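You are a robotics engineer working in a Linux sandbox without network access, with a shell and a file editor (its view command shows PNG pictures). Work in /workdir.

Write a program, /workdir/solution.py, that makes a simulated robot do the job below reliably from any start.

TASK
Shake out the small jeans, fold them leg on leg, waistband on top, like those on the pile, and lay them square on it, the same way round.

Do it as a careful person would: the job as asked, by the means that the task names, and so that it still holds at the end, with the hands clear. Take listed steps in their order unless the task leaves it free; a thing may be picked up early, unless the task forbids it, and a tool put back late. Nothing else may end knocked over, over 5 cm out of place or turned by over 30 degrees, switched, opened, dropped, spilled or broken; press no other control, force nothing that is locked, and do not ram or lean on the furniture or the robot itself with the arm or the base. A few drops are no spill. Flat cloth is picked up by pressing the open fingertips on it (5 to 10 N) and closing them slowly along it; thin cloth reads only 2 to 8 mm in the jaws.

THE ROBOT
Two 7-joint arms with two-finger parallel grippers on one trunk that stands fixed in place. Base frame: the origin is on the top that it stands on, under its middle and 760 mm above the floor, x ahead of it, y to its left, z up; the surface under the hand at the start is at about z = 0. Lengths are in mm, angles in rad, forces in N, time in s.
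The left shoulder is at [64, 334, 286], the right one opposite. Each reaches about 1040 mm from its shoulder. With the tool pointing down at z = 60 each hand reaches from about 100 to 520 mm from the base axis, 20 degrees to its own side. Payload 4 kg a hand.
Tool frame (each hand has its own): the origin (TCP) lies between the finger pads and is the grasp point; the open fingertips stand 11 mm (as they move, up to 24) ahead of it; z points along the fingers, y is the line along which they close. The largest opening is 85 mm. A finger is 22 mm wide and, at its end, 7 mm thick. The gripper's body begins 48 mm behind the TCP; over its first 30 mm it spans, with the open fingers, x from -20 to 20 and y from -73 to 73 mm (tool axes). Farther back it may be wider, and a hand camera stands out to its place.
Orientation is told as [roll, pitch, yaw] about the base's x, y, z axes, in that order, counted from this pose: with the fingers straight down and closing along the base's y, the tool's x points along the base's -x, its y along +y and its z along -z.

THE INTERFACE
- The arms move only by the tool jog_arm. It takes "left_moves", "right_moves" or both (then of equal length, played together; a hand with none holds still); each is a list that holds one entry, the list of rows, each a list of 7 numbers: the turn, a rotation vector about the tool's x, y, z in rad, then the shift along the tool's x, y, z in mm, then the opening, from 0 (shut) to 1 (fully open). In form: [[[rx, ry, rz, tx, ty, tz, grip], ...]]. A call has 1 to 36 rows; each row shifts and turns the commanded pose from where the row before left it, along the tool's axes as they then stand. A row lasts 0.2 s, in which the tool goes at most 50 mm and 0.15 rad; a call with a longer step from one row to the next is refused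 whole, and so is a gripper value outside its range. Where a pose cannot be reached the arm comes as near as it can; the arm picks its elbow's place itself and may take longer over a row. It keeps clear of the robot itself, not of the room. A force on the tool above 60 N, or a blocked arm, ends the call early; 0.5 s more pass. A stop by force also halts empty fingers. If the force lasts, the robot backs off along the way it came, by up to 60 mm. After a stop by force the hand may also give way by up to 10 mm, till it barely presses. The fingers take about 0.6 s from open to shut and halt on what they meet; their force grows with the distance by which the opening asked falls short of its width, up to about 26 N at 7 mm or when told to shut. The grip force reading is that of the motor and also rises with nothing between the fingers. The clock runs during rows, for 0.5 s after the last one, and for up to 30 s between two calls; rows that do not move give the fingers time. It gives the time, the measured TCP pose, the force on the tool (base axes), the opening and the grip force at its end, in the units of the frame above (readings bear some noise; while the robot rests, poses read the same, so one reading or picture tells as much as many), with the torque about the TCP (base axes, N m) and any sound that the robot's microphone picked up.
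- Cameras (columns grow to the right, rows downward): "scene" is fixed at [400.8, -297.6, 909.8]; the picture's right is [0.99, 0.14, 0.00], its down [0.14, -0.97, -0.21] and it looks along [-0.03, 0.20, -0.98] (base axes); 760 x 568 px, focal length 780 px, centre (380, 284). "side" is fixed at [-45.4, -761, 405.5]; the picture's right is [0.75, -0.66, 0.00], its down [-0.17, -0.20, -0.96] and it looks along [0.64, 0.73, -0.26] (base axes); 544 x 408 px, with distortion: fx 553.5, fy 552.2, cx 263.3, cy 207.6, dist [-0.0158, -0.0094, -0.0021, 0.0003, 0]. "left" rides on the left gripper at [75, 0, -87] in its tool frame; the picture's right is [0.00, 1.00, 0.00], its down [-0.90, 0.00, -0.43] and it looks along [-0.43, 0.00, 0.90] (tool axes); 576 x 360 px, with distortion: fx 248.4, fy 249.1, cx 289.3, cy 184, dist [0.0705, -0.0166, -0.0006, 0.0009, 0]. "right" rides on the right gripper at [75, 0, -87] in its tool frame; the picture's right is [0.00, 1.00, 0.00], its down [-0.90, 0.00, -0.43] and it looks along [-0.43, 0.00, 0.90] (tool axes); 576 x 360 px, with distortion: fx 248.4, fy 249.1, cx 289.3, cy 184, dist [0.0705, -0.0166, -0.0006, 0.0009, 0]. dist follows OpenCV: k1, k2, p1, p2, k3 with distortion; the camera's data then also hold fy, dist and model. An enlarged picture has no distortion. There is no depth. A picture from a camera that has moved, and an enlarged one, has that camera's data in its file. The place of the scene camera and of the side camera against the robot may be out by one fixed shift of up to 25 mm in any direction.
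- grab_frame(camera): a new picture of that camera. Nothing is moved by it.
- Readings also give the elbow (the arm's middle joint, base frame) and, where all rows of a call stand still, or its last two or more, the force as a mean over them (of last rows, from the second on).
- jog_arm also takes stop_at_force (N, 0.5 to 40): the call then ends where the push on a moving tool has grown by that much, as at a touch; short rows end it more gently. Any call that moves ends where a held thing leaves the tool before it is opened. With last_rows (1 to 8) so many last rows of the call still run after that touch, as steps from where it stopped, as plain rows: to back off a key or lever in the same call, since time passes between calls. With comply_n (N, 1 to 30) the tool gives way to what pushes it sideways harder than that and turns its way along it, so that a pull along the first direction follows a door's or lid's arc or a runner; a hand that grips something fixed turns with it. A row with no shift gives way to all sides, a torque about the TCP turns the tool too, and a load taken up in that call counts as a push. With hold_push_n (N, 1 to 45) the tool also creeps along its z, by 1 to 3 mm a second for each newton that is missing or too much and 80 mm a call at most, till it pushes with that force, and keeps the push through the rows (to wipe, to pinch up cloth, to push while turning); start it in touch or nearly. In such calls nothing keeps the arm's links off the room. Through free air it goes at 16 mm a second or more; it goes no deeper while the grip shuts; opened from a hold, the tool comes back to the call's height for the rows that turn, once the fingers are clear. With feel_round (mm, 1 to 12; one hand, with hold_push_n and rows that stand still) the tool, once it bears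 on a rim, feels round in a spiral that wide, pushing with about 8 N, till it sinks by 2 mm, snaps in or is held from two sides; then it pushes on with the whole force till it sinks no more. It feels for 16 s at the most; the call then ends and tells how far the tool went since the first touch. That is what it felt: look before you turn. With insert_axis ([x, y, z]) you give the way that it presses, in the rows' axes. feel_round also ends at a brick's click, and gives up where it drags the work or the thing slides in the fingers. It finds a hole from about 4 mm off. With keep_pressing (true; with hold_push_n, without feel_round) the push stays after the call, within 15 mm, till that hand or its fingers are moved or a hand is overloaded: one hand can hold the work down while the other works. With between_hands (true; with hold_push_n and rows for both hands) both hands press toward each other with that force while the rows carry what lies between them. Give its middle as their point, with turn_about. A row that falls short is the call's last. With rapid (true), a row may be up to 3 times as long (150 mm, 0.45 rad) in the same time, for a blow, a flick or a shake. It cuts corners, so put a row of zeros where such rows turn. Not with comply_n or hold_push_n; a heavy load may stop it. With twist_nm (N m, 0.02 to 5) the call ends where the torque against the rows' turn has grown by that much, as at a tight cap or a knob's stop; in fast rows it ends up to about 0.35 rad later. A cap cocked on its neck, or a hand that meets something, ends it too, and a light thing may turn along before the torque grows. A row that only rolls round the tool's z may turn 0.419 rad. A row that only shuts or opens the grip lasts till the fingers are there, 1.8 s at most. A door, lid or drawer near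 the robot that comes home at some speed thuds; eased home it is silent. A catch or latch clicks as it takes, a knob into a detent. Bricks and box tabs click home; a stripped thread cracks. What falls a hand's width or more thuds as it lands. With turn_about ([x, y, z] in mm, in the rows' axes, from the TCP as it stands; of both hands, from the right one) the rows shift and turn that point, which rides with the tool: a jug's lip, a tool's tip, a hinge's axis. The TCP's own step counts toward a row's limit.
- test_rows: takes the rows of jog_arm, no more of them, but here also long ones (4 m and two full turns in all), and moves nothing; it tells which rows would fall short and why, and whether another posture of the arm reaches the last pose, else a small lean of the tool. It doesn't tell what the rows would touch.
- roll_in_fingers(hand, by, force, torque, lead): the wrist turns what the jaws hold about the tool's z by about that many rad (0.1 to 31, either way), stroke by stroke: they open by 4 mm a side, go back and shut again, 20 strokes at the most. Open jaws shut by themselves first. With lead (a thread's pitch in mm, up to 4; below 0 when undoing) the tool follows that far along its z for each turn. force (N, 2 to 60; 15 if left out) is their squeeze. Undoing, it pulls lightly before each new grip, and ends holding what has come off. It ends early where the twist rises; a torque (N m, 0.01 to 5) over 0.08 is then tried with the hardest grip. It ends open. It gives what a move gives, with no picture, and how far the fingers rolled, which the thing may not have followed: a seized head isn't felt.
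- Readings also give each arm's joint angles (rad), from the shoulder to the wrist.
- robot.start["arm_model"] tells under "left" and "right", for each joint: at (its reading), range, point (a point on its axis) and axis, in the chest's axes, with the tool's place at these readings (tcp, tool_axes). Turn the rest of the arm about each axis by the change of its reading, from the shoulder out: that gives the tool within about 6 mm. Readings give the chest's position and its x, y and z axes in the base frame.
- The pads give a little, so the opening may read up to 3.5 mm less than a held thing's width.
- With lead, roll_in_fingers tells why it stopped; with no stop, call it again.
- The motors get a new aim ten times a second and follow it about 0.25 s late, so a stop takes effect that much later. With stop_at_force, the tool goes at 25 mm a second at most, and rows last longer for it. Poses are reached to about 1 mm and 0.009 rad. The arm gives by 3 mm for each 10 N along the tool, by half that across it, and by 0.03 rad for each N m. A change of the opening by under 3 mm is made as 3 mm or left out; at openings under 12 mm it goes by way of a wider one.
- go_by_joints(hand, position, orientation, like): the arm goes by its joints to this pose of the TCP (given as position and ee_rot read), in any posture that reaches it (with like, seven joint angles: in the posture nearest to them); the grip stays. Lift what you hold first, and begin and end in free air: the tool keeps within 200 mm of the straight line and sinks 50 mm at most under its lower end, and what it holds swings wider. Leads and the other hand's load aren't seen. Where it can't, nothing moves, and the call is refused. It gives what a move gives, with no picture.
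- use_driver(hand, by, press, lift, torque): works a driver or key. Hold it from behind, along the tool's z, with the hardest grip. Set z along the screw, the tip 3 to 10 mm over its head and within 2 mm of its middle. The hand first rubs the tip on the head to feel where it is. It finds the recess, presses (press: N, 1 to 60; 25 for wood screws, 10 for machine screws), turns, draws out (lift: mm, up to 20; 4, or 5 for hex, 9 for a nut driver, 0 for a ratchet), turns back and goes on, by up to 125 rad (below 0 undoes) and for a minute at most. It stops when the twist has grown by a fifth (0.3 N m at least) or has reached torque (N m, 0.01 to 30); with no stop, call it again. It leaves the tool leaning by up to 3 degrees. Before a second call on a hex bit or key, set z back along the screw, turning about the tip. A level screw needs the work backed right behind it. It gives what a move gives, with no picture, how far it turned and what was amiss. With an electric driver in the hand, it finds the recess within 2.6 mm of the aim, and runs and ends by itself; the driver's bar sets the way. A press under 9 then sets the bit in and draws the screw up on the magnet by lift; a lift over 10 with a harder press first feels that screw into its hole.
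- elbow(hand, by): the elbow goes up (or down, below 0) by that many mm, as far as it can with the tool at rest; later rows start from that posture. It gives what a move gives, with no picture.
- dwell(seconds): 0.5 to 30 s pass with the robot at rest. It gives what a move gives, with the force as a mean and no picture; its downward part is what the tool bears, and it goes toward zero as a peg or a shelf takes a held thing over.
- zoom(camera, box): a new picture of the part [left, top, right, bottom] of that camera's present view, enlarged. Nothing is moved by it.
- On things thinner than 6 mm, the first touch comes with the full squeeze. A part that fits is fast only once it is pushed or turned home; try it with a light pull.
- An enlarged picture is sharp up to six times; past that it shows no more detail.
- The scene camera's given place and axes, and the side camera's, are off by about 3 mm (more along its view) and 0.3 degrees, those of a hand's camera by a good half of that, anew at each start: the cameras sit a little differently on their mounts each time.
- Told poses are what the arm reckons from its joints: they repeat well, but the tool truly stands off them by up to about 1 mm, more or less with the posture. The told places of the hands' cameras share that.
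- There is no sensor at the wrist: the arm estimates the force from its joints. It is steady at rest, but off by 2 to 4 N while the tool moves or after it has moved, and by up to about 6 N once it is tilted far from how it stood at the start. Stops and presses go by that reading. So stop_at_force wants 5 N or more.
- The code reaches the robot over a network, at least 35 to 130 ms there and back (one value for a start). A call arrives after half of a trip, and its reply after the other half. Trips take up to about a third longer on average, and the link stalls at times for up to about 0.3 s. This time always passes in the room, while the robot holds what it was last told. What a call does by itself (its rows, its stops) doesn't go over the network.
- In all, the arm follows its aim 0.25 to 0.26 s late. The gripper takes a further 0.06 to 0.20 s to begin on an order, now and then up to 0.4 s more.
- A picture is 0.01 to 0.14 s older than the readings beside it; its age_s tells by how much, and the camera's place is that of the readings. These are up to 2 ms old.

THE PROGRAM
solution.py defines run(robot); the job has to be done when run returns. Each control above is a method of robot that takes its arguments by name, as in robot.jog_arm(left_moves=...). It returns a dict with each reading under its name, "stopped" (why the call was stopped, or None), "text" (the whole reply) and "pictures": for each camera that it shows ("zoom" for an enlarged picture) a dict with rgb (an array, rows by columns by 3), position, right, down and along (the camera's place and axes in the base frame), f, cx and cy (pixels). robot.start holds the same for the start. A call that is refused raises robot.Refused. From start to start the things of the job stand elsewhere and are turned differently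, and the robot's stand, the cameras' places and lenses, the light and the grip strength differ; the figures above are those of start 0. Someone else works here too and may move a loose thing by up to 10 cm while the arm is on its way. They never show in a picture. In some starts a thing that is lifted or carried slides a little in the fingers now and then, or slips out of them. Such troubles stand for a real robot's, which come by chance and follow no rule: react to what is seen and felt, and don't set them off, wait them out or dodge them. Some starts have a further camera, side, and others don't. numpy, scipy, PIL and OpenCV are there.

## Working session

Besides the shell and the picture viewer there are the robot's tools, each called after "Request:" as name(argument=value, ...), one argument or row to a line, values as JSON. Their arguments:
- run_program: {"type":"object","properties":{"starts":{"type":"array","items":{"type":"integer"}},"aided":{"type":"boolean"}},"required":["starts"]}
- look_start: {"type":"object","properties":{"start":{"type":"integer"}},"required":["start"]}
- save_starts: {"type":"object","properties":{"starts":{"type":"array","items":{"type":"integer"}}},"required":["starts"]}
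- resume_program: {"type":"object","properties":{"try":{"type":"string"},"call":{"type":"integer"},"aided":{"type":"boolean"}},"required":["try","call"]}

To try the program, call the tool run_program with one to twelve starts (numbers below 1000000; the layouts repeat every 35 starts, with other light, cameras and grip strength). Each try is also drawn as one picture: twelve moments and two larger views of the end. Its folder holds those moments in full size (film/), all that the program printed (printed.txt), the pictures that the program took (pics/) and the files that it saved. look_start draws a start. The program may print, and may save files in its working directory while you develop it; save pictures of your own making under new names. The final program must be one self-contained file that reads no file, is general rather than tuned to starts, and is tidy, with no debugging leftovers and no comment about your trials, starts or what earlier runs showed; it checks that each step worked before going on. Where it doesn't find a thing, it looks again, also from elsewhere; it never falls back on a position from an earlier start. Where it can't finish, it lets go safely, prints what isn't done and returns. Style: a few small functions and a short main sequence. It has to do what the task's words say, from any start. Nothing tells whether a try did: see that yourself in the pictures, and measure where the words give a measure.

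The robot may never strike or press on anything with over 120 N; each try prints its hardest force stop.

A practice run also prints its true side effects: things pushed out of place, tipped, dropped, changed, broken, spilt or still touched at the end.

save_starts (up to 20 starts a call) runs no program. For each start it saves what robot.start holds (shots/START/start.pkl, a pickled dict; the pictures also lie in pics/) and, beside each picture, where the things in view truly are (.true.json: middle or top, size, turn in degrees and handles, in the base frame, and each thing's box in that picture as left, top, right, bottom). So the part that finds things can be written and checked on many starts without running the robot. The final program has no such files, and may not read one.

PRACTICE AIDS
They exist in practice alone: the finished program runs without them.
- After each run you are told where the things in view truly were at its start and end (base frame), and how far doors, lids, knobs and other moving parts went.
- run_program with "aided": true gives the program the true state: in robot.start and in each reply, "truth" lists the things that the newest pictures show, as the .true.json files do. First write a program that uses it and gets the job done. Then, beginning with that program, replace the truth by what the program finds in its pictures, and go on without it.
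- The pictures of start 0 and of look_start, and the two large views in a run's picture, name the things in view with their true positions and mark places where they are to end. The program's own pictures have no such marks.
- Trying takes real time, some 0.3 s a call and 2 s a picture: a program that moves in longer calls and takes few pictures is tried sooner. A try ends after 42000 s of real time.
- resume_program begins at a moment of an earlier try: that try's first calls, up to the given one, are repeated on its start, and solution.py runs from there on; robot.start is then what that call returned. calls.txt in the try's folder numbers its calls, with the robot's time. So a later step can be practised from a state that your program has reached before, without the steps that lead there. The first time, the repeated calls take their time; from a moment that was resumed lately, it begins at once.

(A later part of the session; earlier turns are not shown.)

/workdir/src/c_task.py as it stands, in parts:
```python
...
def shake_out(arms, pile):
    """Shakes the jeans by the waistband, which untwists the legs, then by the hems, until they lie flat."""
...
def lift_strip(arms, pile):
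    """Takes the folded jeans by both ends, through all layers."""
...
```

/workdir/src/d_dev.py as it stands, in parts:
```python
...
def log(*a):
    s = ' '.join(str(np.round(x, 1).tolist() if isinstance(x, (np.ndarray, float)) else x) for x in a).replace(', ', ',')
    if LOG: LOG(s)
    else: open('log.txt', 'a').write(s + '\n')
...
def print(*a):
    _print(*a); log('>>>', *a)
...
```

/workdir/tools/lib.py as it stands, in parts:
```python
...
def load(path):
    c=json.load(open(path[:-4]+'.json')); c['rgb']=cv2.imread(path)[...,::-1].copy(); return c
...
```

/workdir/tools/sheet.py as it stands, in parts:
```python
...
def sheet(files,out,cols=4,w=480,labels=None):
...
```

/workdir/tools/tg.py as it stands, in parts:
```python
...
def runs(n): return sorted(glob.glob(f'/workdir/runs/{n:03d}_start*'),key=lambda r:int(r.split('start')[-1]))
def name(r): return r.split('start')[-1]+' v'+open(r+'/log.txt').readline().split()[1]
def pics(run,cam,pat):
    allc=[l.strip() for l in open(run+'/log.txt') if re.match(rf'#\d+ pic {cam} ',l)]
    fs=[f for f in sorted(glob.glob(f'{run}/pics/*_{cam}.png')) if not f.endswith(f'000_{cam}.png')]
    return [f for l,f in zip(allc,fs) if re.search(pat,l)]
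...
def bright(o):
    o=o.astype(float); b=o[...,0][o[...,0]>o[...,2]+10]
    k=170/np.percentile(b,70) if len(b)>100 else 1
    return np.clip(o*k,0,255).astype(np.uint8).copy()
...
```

View /workdir/viz/a.png

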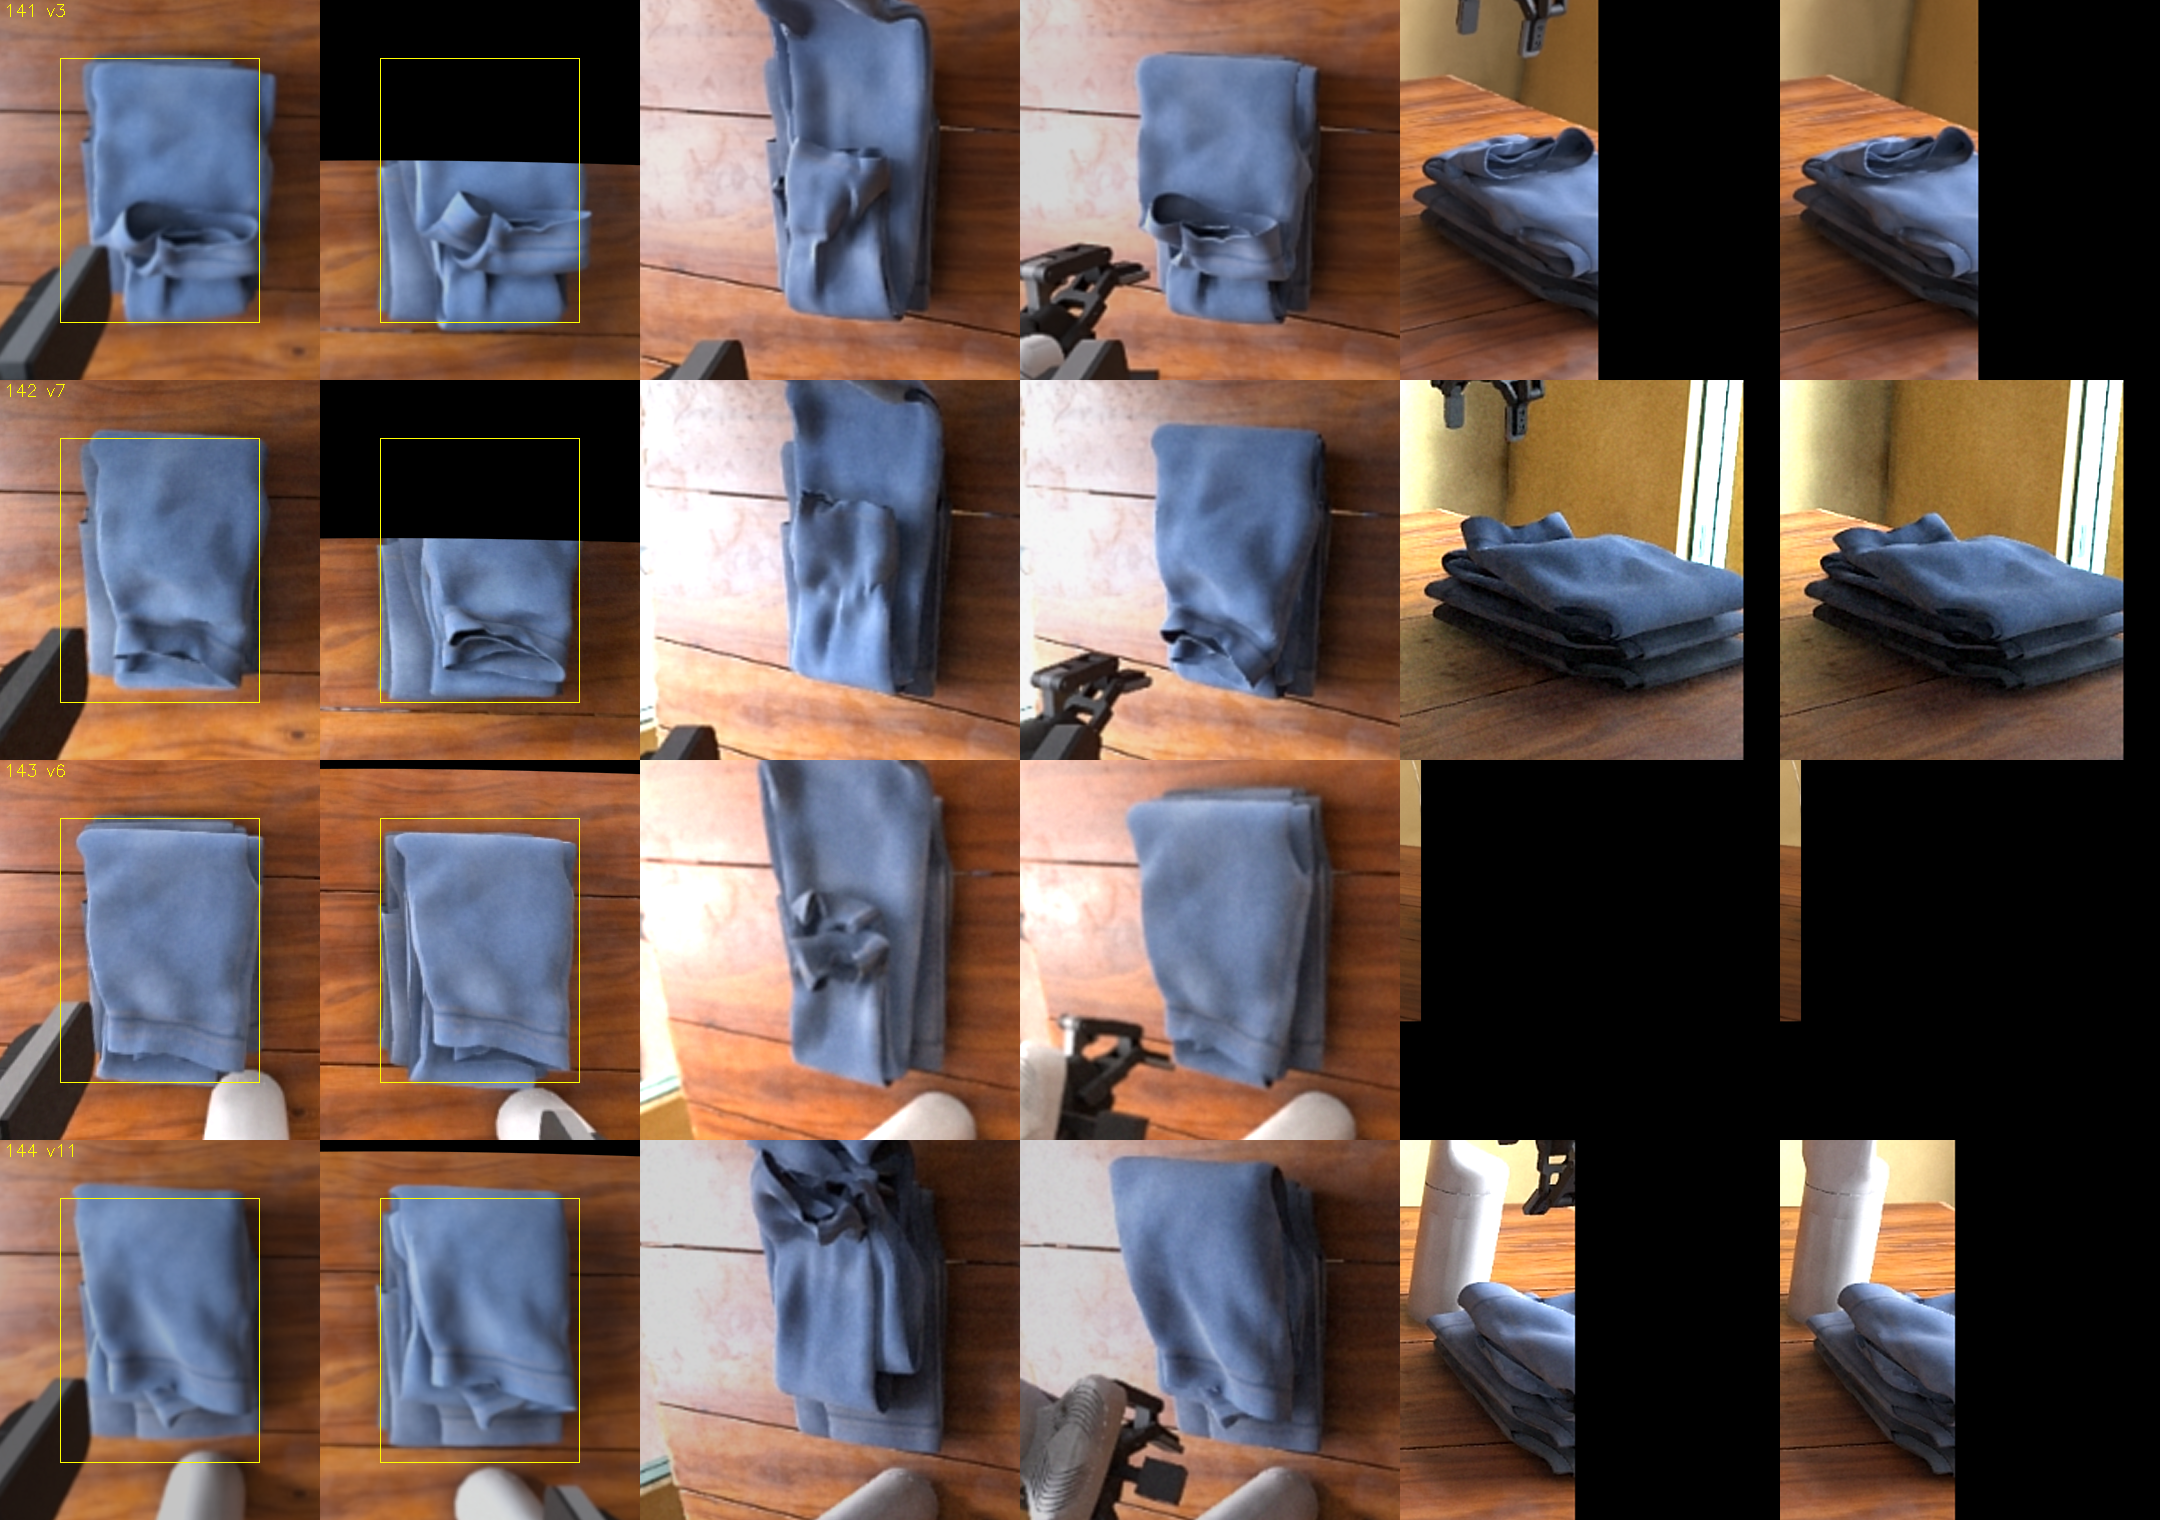

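View /workdir/viz/b.png

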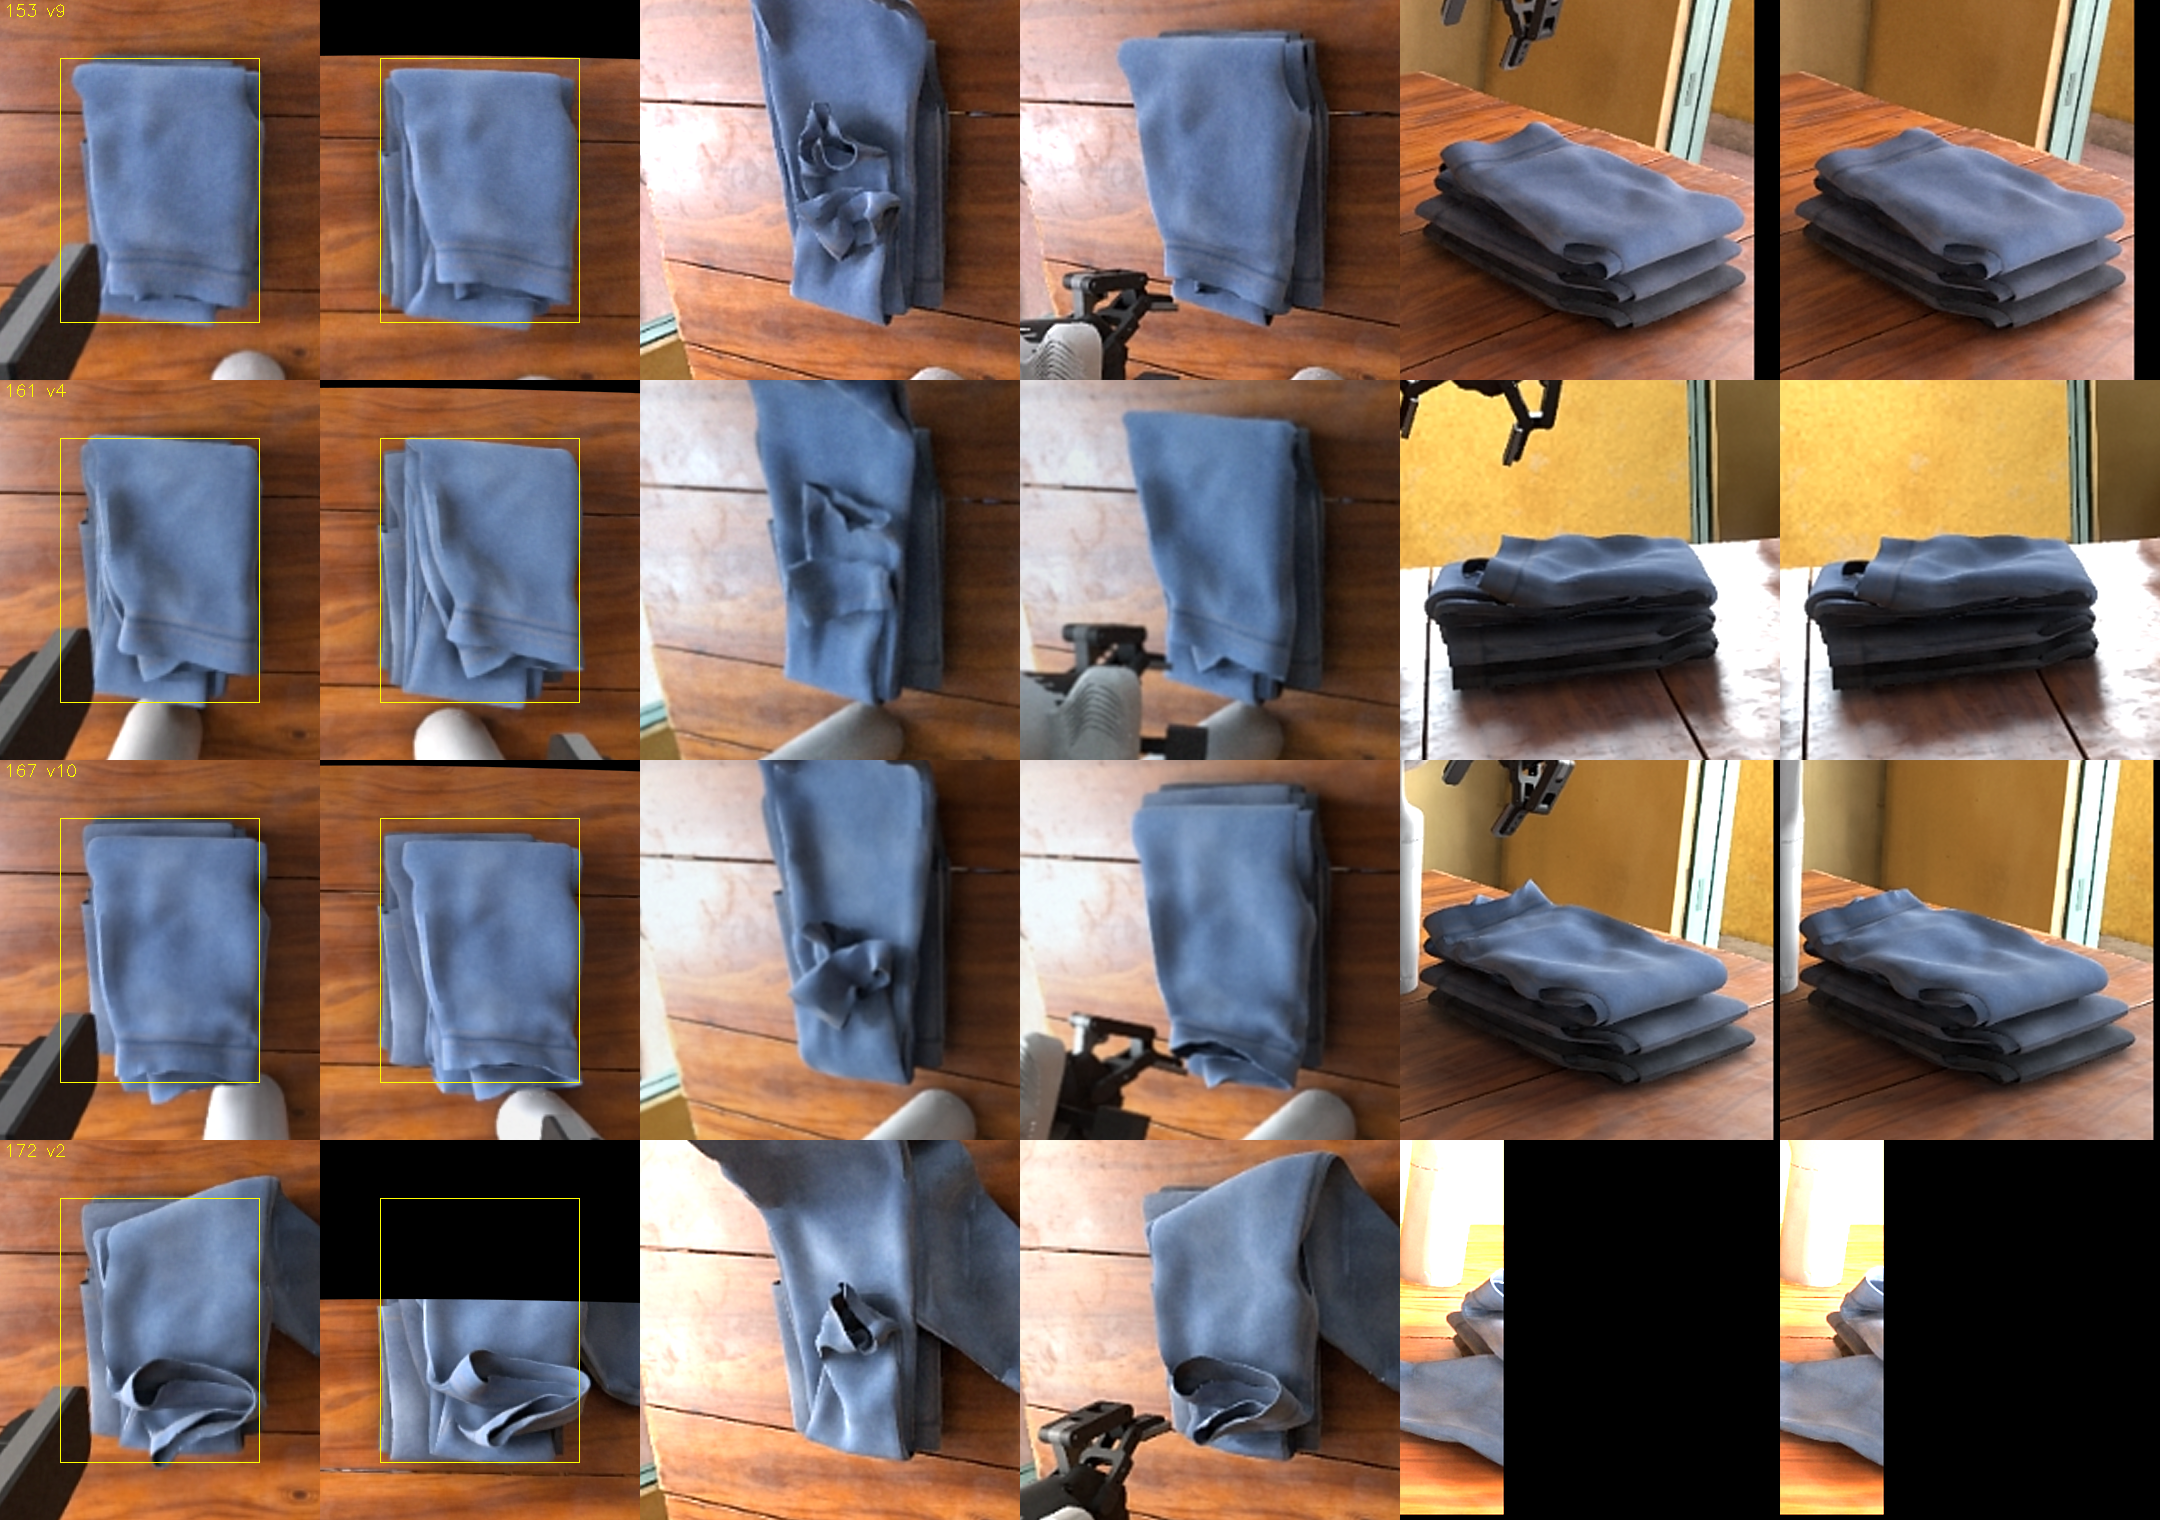

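```bash
cd /workdir; cat > /tmp/s8.py <<'E'
import sys; sys.path.insert(0,'/workdir/tools')
from tg import *
N=int(sys.argv[1]); ims=[];lab=[]
for r in runs(N):
    L=open(r+'/log.txt').read()
    w=[re.findall(r' w([\d.]+)',l) for l in L.split('\n') if re.search(r'\] lift_strip.move',l) and int(re.search(r'l:\[.*?,.*?,(\d+)',l)[1])>100]
    R=pics(r,'right',' (lift_strip|lifted)$')
    for k,a in enumerate(pics(r,'left',' lifted$')):
        ims+=[bright(cv2.imread(a)),bright(cv2.imread(R[k])) if k<len(R) else np.zeros((360,576,3),np.uint8)]; lab+=[name(r)+f' L{k} {w[k]}',f'R{k}']
print(len(ims)); sheet(ims,'/workdir/viz/a.png',4,480,lab)
E
python3 /tmp/s8.py 13; for n in 140 172; do sed -E 's/ (F|E|q)\[[^]]*\]//g' runs/013_start$n/log.txt | grep -E 'lift_strip.(pinch|move) |denim_at|find_strip S|stack.move' | cut -c1-160; done;  for n in 142 144 143; do sed -E 's/ (E|q)\[[^]]*\]//g' runs/013_start$n/log.txt | grep -E 'loosen.(pinch|move|pinch.touch.rest) ' | cut -c1-120 | head -8; done
```

```text
22
   = find_strip Strip(waist=([374.62,49.33]),hem=([339.83,-670.40]),bulge=(-9.49))
#108 [285.3/7221] lift_strip.pinch s0 l:[372,-43,16] w8.5 L[0,0] Y-3 r:[346,-581,20] w6.4 L[0,0] Y-3 
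#109 [287.2/7305] lift_strip.move s0 l:[363,-194,200] w8.5 L[0,0] Y-3 r:[353,-430,208] w6.0 L[0,0] Y-3 
#111 [289.2/7407] lift_strip.move s0 l:[371,-41,21] w8.5 L[0,0] Y-3 r:[347,-580,23] w6.0 L[0,0] Y-3 
   = find_strip Strip(waist=([375.44,39.17]),hem=([342.17,-668.62]),bulge=(-11.54))
#124 [307.5/7759] lift_strip.pinch s0 l:[371,-59,18] w10.8 L[0,0] Y-2 r:[346,-571,17] w8.5 L[0,0] Y-3 
#125 [309.4/7841] lift_strip.move s0 l:[363,-209,204] w10.3 L[0,0] Y-2 r:[353,-421,206] w8.1 L[0,0] Y-3 
   = denim_at np.True_
#128 [311.5/7920] lift_strip.move s0 l:[372,-59,21] w10.3 L[0,0] Y-2 r:[347,-571,20] w8.1 L[0,0] Y-3 
   = find_strip Strip(waist=([376.64,36.82]),hem=([342.92,-662.41]),bulge=(-10.47))
#141 [331.8/8289] lift_strip.pinch s0 l:[372,-69,21] w10.8 L[0,0] Y-2 r:[349,-557,17] w8.1 L[0,0] Y-3 
#142 [333.6/8363] lift_strip.move s0 l:[364,-218,207] w10.3 L[0,1] Y-2 r:[356,-406,205] w8.1 L[0,0] Y-3 
   = denim_at np.True_
#145 [335.8/8446] lift_strip.move s0 l:[372,-71,25] w10.3 L[0,0] Y-2 r:[349,-557,20] w8.1 L[0,0] Y-3 
   = find_strip Strip(waist=([375.93,235.22]),hem=([303.93,-471.69]),bulge=(-25.79))
#98 [264.1/6932] lift_strip.pinch s0 l:[368,145,21] w10.0 L[-3,0] Y-6 r:[312,-381,17] w8.0 L[-36,4] Y-6 
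#99 [265.9/6995] lift_strip.move s0 l:[351,-5,206] w10.0 L[-3,0] Y-6 r:[319,-230,205] w7.6 L[-36,4] Y-6 
   = denim_at np.False_
#102 [270.6/7166] stack.move s0 l:[556,339,320] w10.0 L[-1,2] Y-90 r:[330,339,288] w7.6 L[-17,27] Y-90 
#107 [274.9/7347] stack.move s0 l:[624,342,209] w10.0 L[-1,2] Y-90 r:[328,346,183] w7.6 L[-17,27] Y-90 
#108 [276.6/7451] stack.move s0 l:[623,342,209] w10.0 L[-1,2] Y-90 r:[391,339,79] w7.6 L[-17,27] Y-90 
#114 [283.8/7747] stack.move s0 l:[623,342,209] w10.0 L[-1,2] Y-90 r:[430,76,451] w85.2 L[6,21] Y-0 
#116 [286.6/7876] stack.move s0 l:[391,328,98] w10.0 L[-1,2] Y-90 r:[429,77,450] w85.2 L[6,21] Y-0 
#154 [292.6/7578] loosen.pinch.touch.rest s0 l:[346,473,82] w29.6 F[0,-1,0] L[0,-9] Y90 r:[379,-275,450] w85.2 F[1,1,1] 
#155 [301.0/7955] loosen.pinch s0 l:[345,472,72] w5.3 F[0,0,7] L[0,-9] Y90 r:[379,-275,450] w85.2 F[2,1,1] L[10,0] Y0 
#156 [302.3/8006] loosen.move s1 l:[353,458,271] w0.0 F[1,0,-2] L[5,-9] Y82 r:[394,-275,450] w85.2 F[0,1,0] L[10,0] Y0 s
#154 [341.0/8561] loosen.pinch.touch.rest s0 l:[199,374,94] w30.3 F[0,3,1] L[0,-36] Y90 r:[379,-373,449] w85.2 F[-1,0,0]
#155 [343.1/8664] loosen.pinch s0 l:[200,371,91] w0.0 F[0,4,1] L[0,-36] Y90 r:[379,-373,449] w85.2 F[-1,0,0] L[10,0] Y0 
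#160 [349.1/8812] loosen.pinch.touch.rest s0 l:[200,375,93] w45.3 F[-1,1,2] L[0,-36] Y90 r:[379,-373,449] w85.2 F[-1,0,-
#161 [351.7/8878] loosen.pinch s0 l:[199,371,90] w0.0 F[0,2,1] L[0,-36] Y90 r:[379,-373,449] w85.2 F[-1,0,-1] L[10,0] Y0
#166 [357.6/9037] loosen.pinch.touch.rest s0 l:[200,374,94] w60.3 F[0,3,0] L[0,-36] Y90 r:[379,-373,449] w85.2 F[-1,0,0]
#167 [361.6/9225] loosen.pinch s0 l:[200,371,89] w0.0 F[0,3,1] L[0,-36] Y90 r:[379,-373,449] w85.2 F[-1,0,0] L[10,0] Y0 
#191 [395.1/9505] loosen.pinch.touch.rest s0 l:[199,374,94] w29.7 F[1,2,2] L[0,-36] Y90 r:[379,-373,449] w85.2 F[-1,1,-1
#192 [397.3/9553] loosen.pinch s0 l:[199,370,88] w0.0 F[0,3,1] L[0,-36] Y90 r:[379,-373,449] w85.2 F[-1,1,-1] L[10,0] Y0
#154 [316.6/8372] loosen.pinch.touch.rest s0 l:[194,425,92] w30.1 F[2,1,2] L[0,-27] Y90 r:[379,-322,450] w85.1 F[1,-1,0]
#155 [328.5/8869] loosen.pinch s0 l:[195,417,78] w5.6 F[4,2,7] L[0,-27] Y90 r:[379,-322,450] w85.1 F[1,0,0] L[10,0] Y0 
#156 [331.9/8972] loosen.move s4 l:[430,266,848] w3.2 F[3,0,-3] L[59,-33] Y-0 r:[394,-322,450] w85.1 F[0,1,0] L[10,0] Y0
```

View /workdir/viz/a.png

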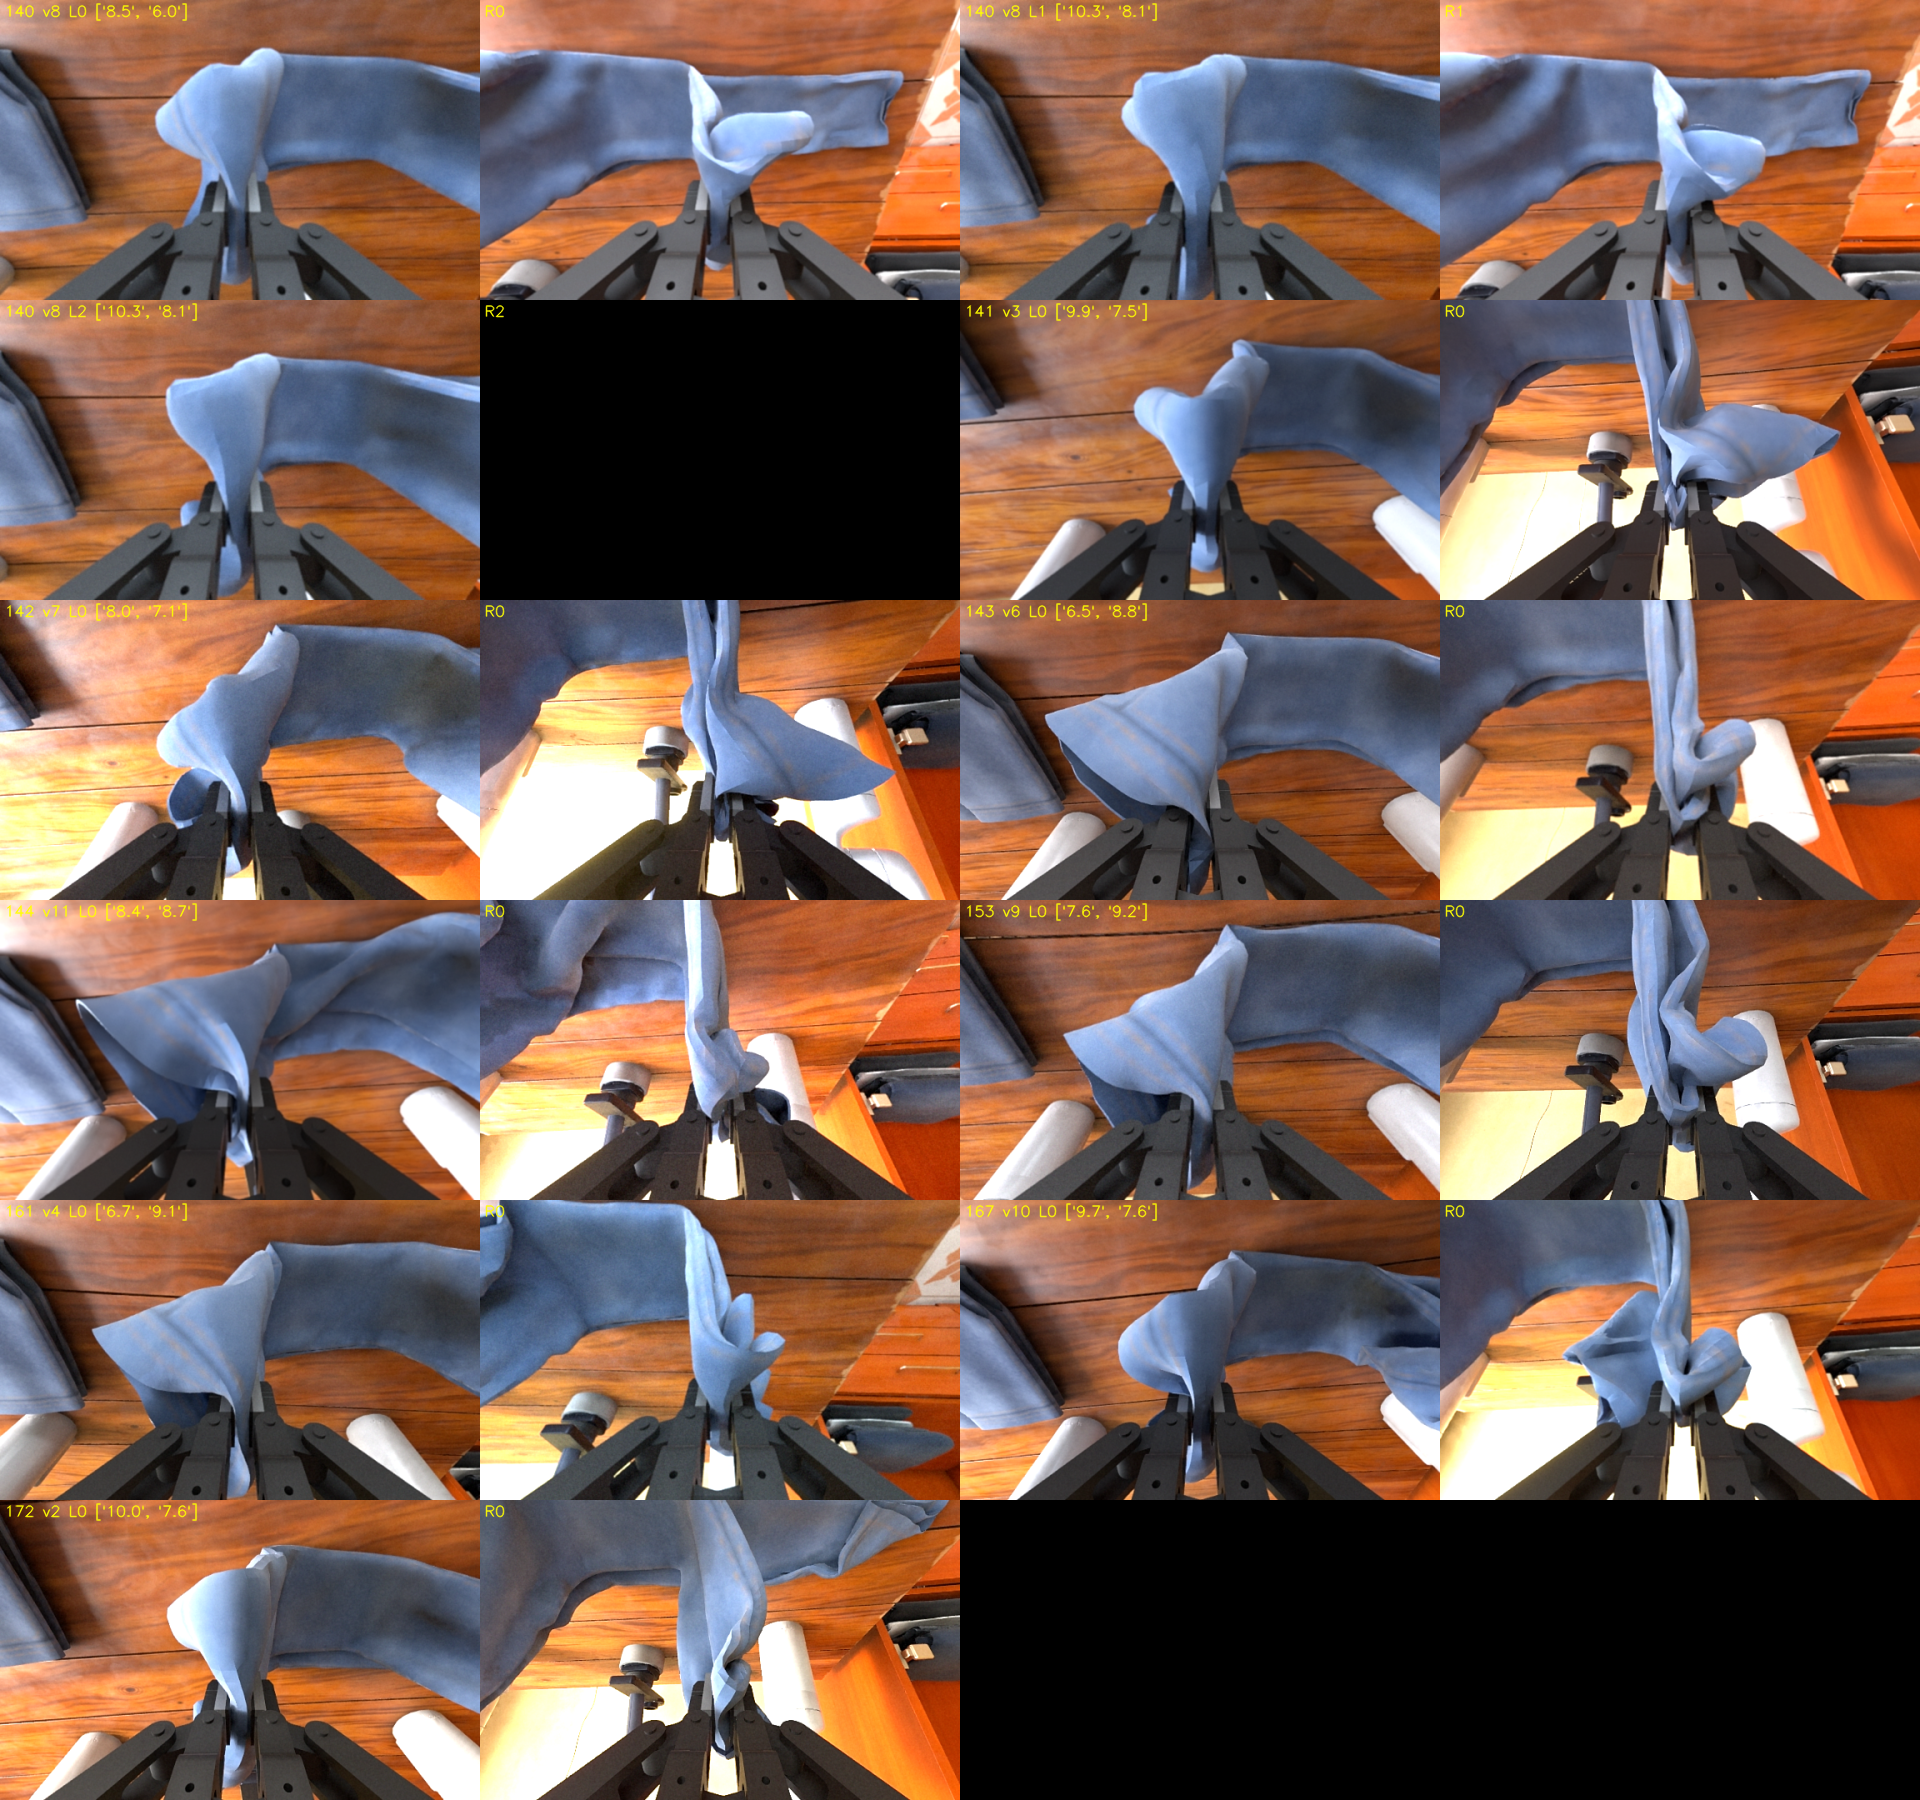

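```bash
cd /workdir; cat > /tmp/s9.py <<'E'
import sys; sys.path.insert(0,'/workdir/tools')
from tg import *
N=int(sys.argv[1]); ims=[];lab=[]
def crop(f,c,R=190,z=10,S=300):
    p=load(f); A=np.array([p['right'],p['down'],p['along']]); l=A@(np.array([c[0],c[1],z])-p['position'])
    if l[2]<0: return np.zeros((S,S,3),np.uint8)
    u,v,r=p['cx']+p['f']*l[0]/l[2],p['cy']+p['f']*l[1]/l[2],p['f']*R/l[2]; h=S/2
    M=np.array([[h/r,0,h-u*h/r],[0,h/r,h-v*h/r]]); return bright(cv2.warpAffine(cv2.imread(f),M,(S,S),flags=cv2.INTER_CUBIC))
for r in runs(N):
    L=open(r+'/log.txt').read()
    m=re.search(r'lay_by_hems.stroke_out s\d+ l:(\[.*?\]).*?(L\[.*?\])',L)
    if not m: continue
    at=np.array(eval(m[1])); h=np.array(eval(re.search(r"find_hems {'left':\(\((\[.*?\])",L)[1]))
    ims.append(crop(pics(r,'left','find_hems')[0],h-(0,60),120)); lab.append(name(r)+' before')
    for cam in ('side','scene'):
        g=pics(r,cam,'pre .*lay_by_hems'); ims.append(crop(g[0],at[:2]+(0,40),130) if g else np.zeros((300,300,3),np.uint8)); lab.append(m[2])
    ims.append(crop(pics(r,'right',' shake_out.scan')[0],at[:2]+(0,20),120)); lab.append('after')
sheet(ims,'/workdir/viz/a.png',8,245,lab)
E
python3 /tmp/s9.py 13
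```

```text
(no output)
```

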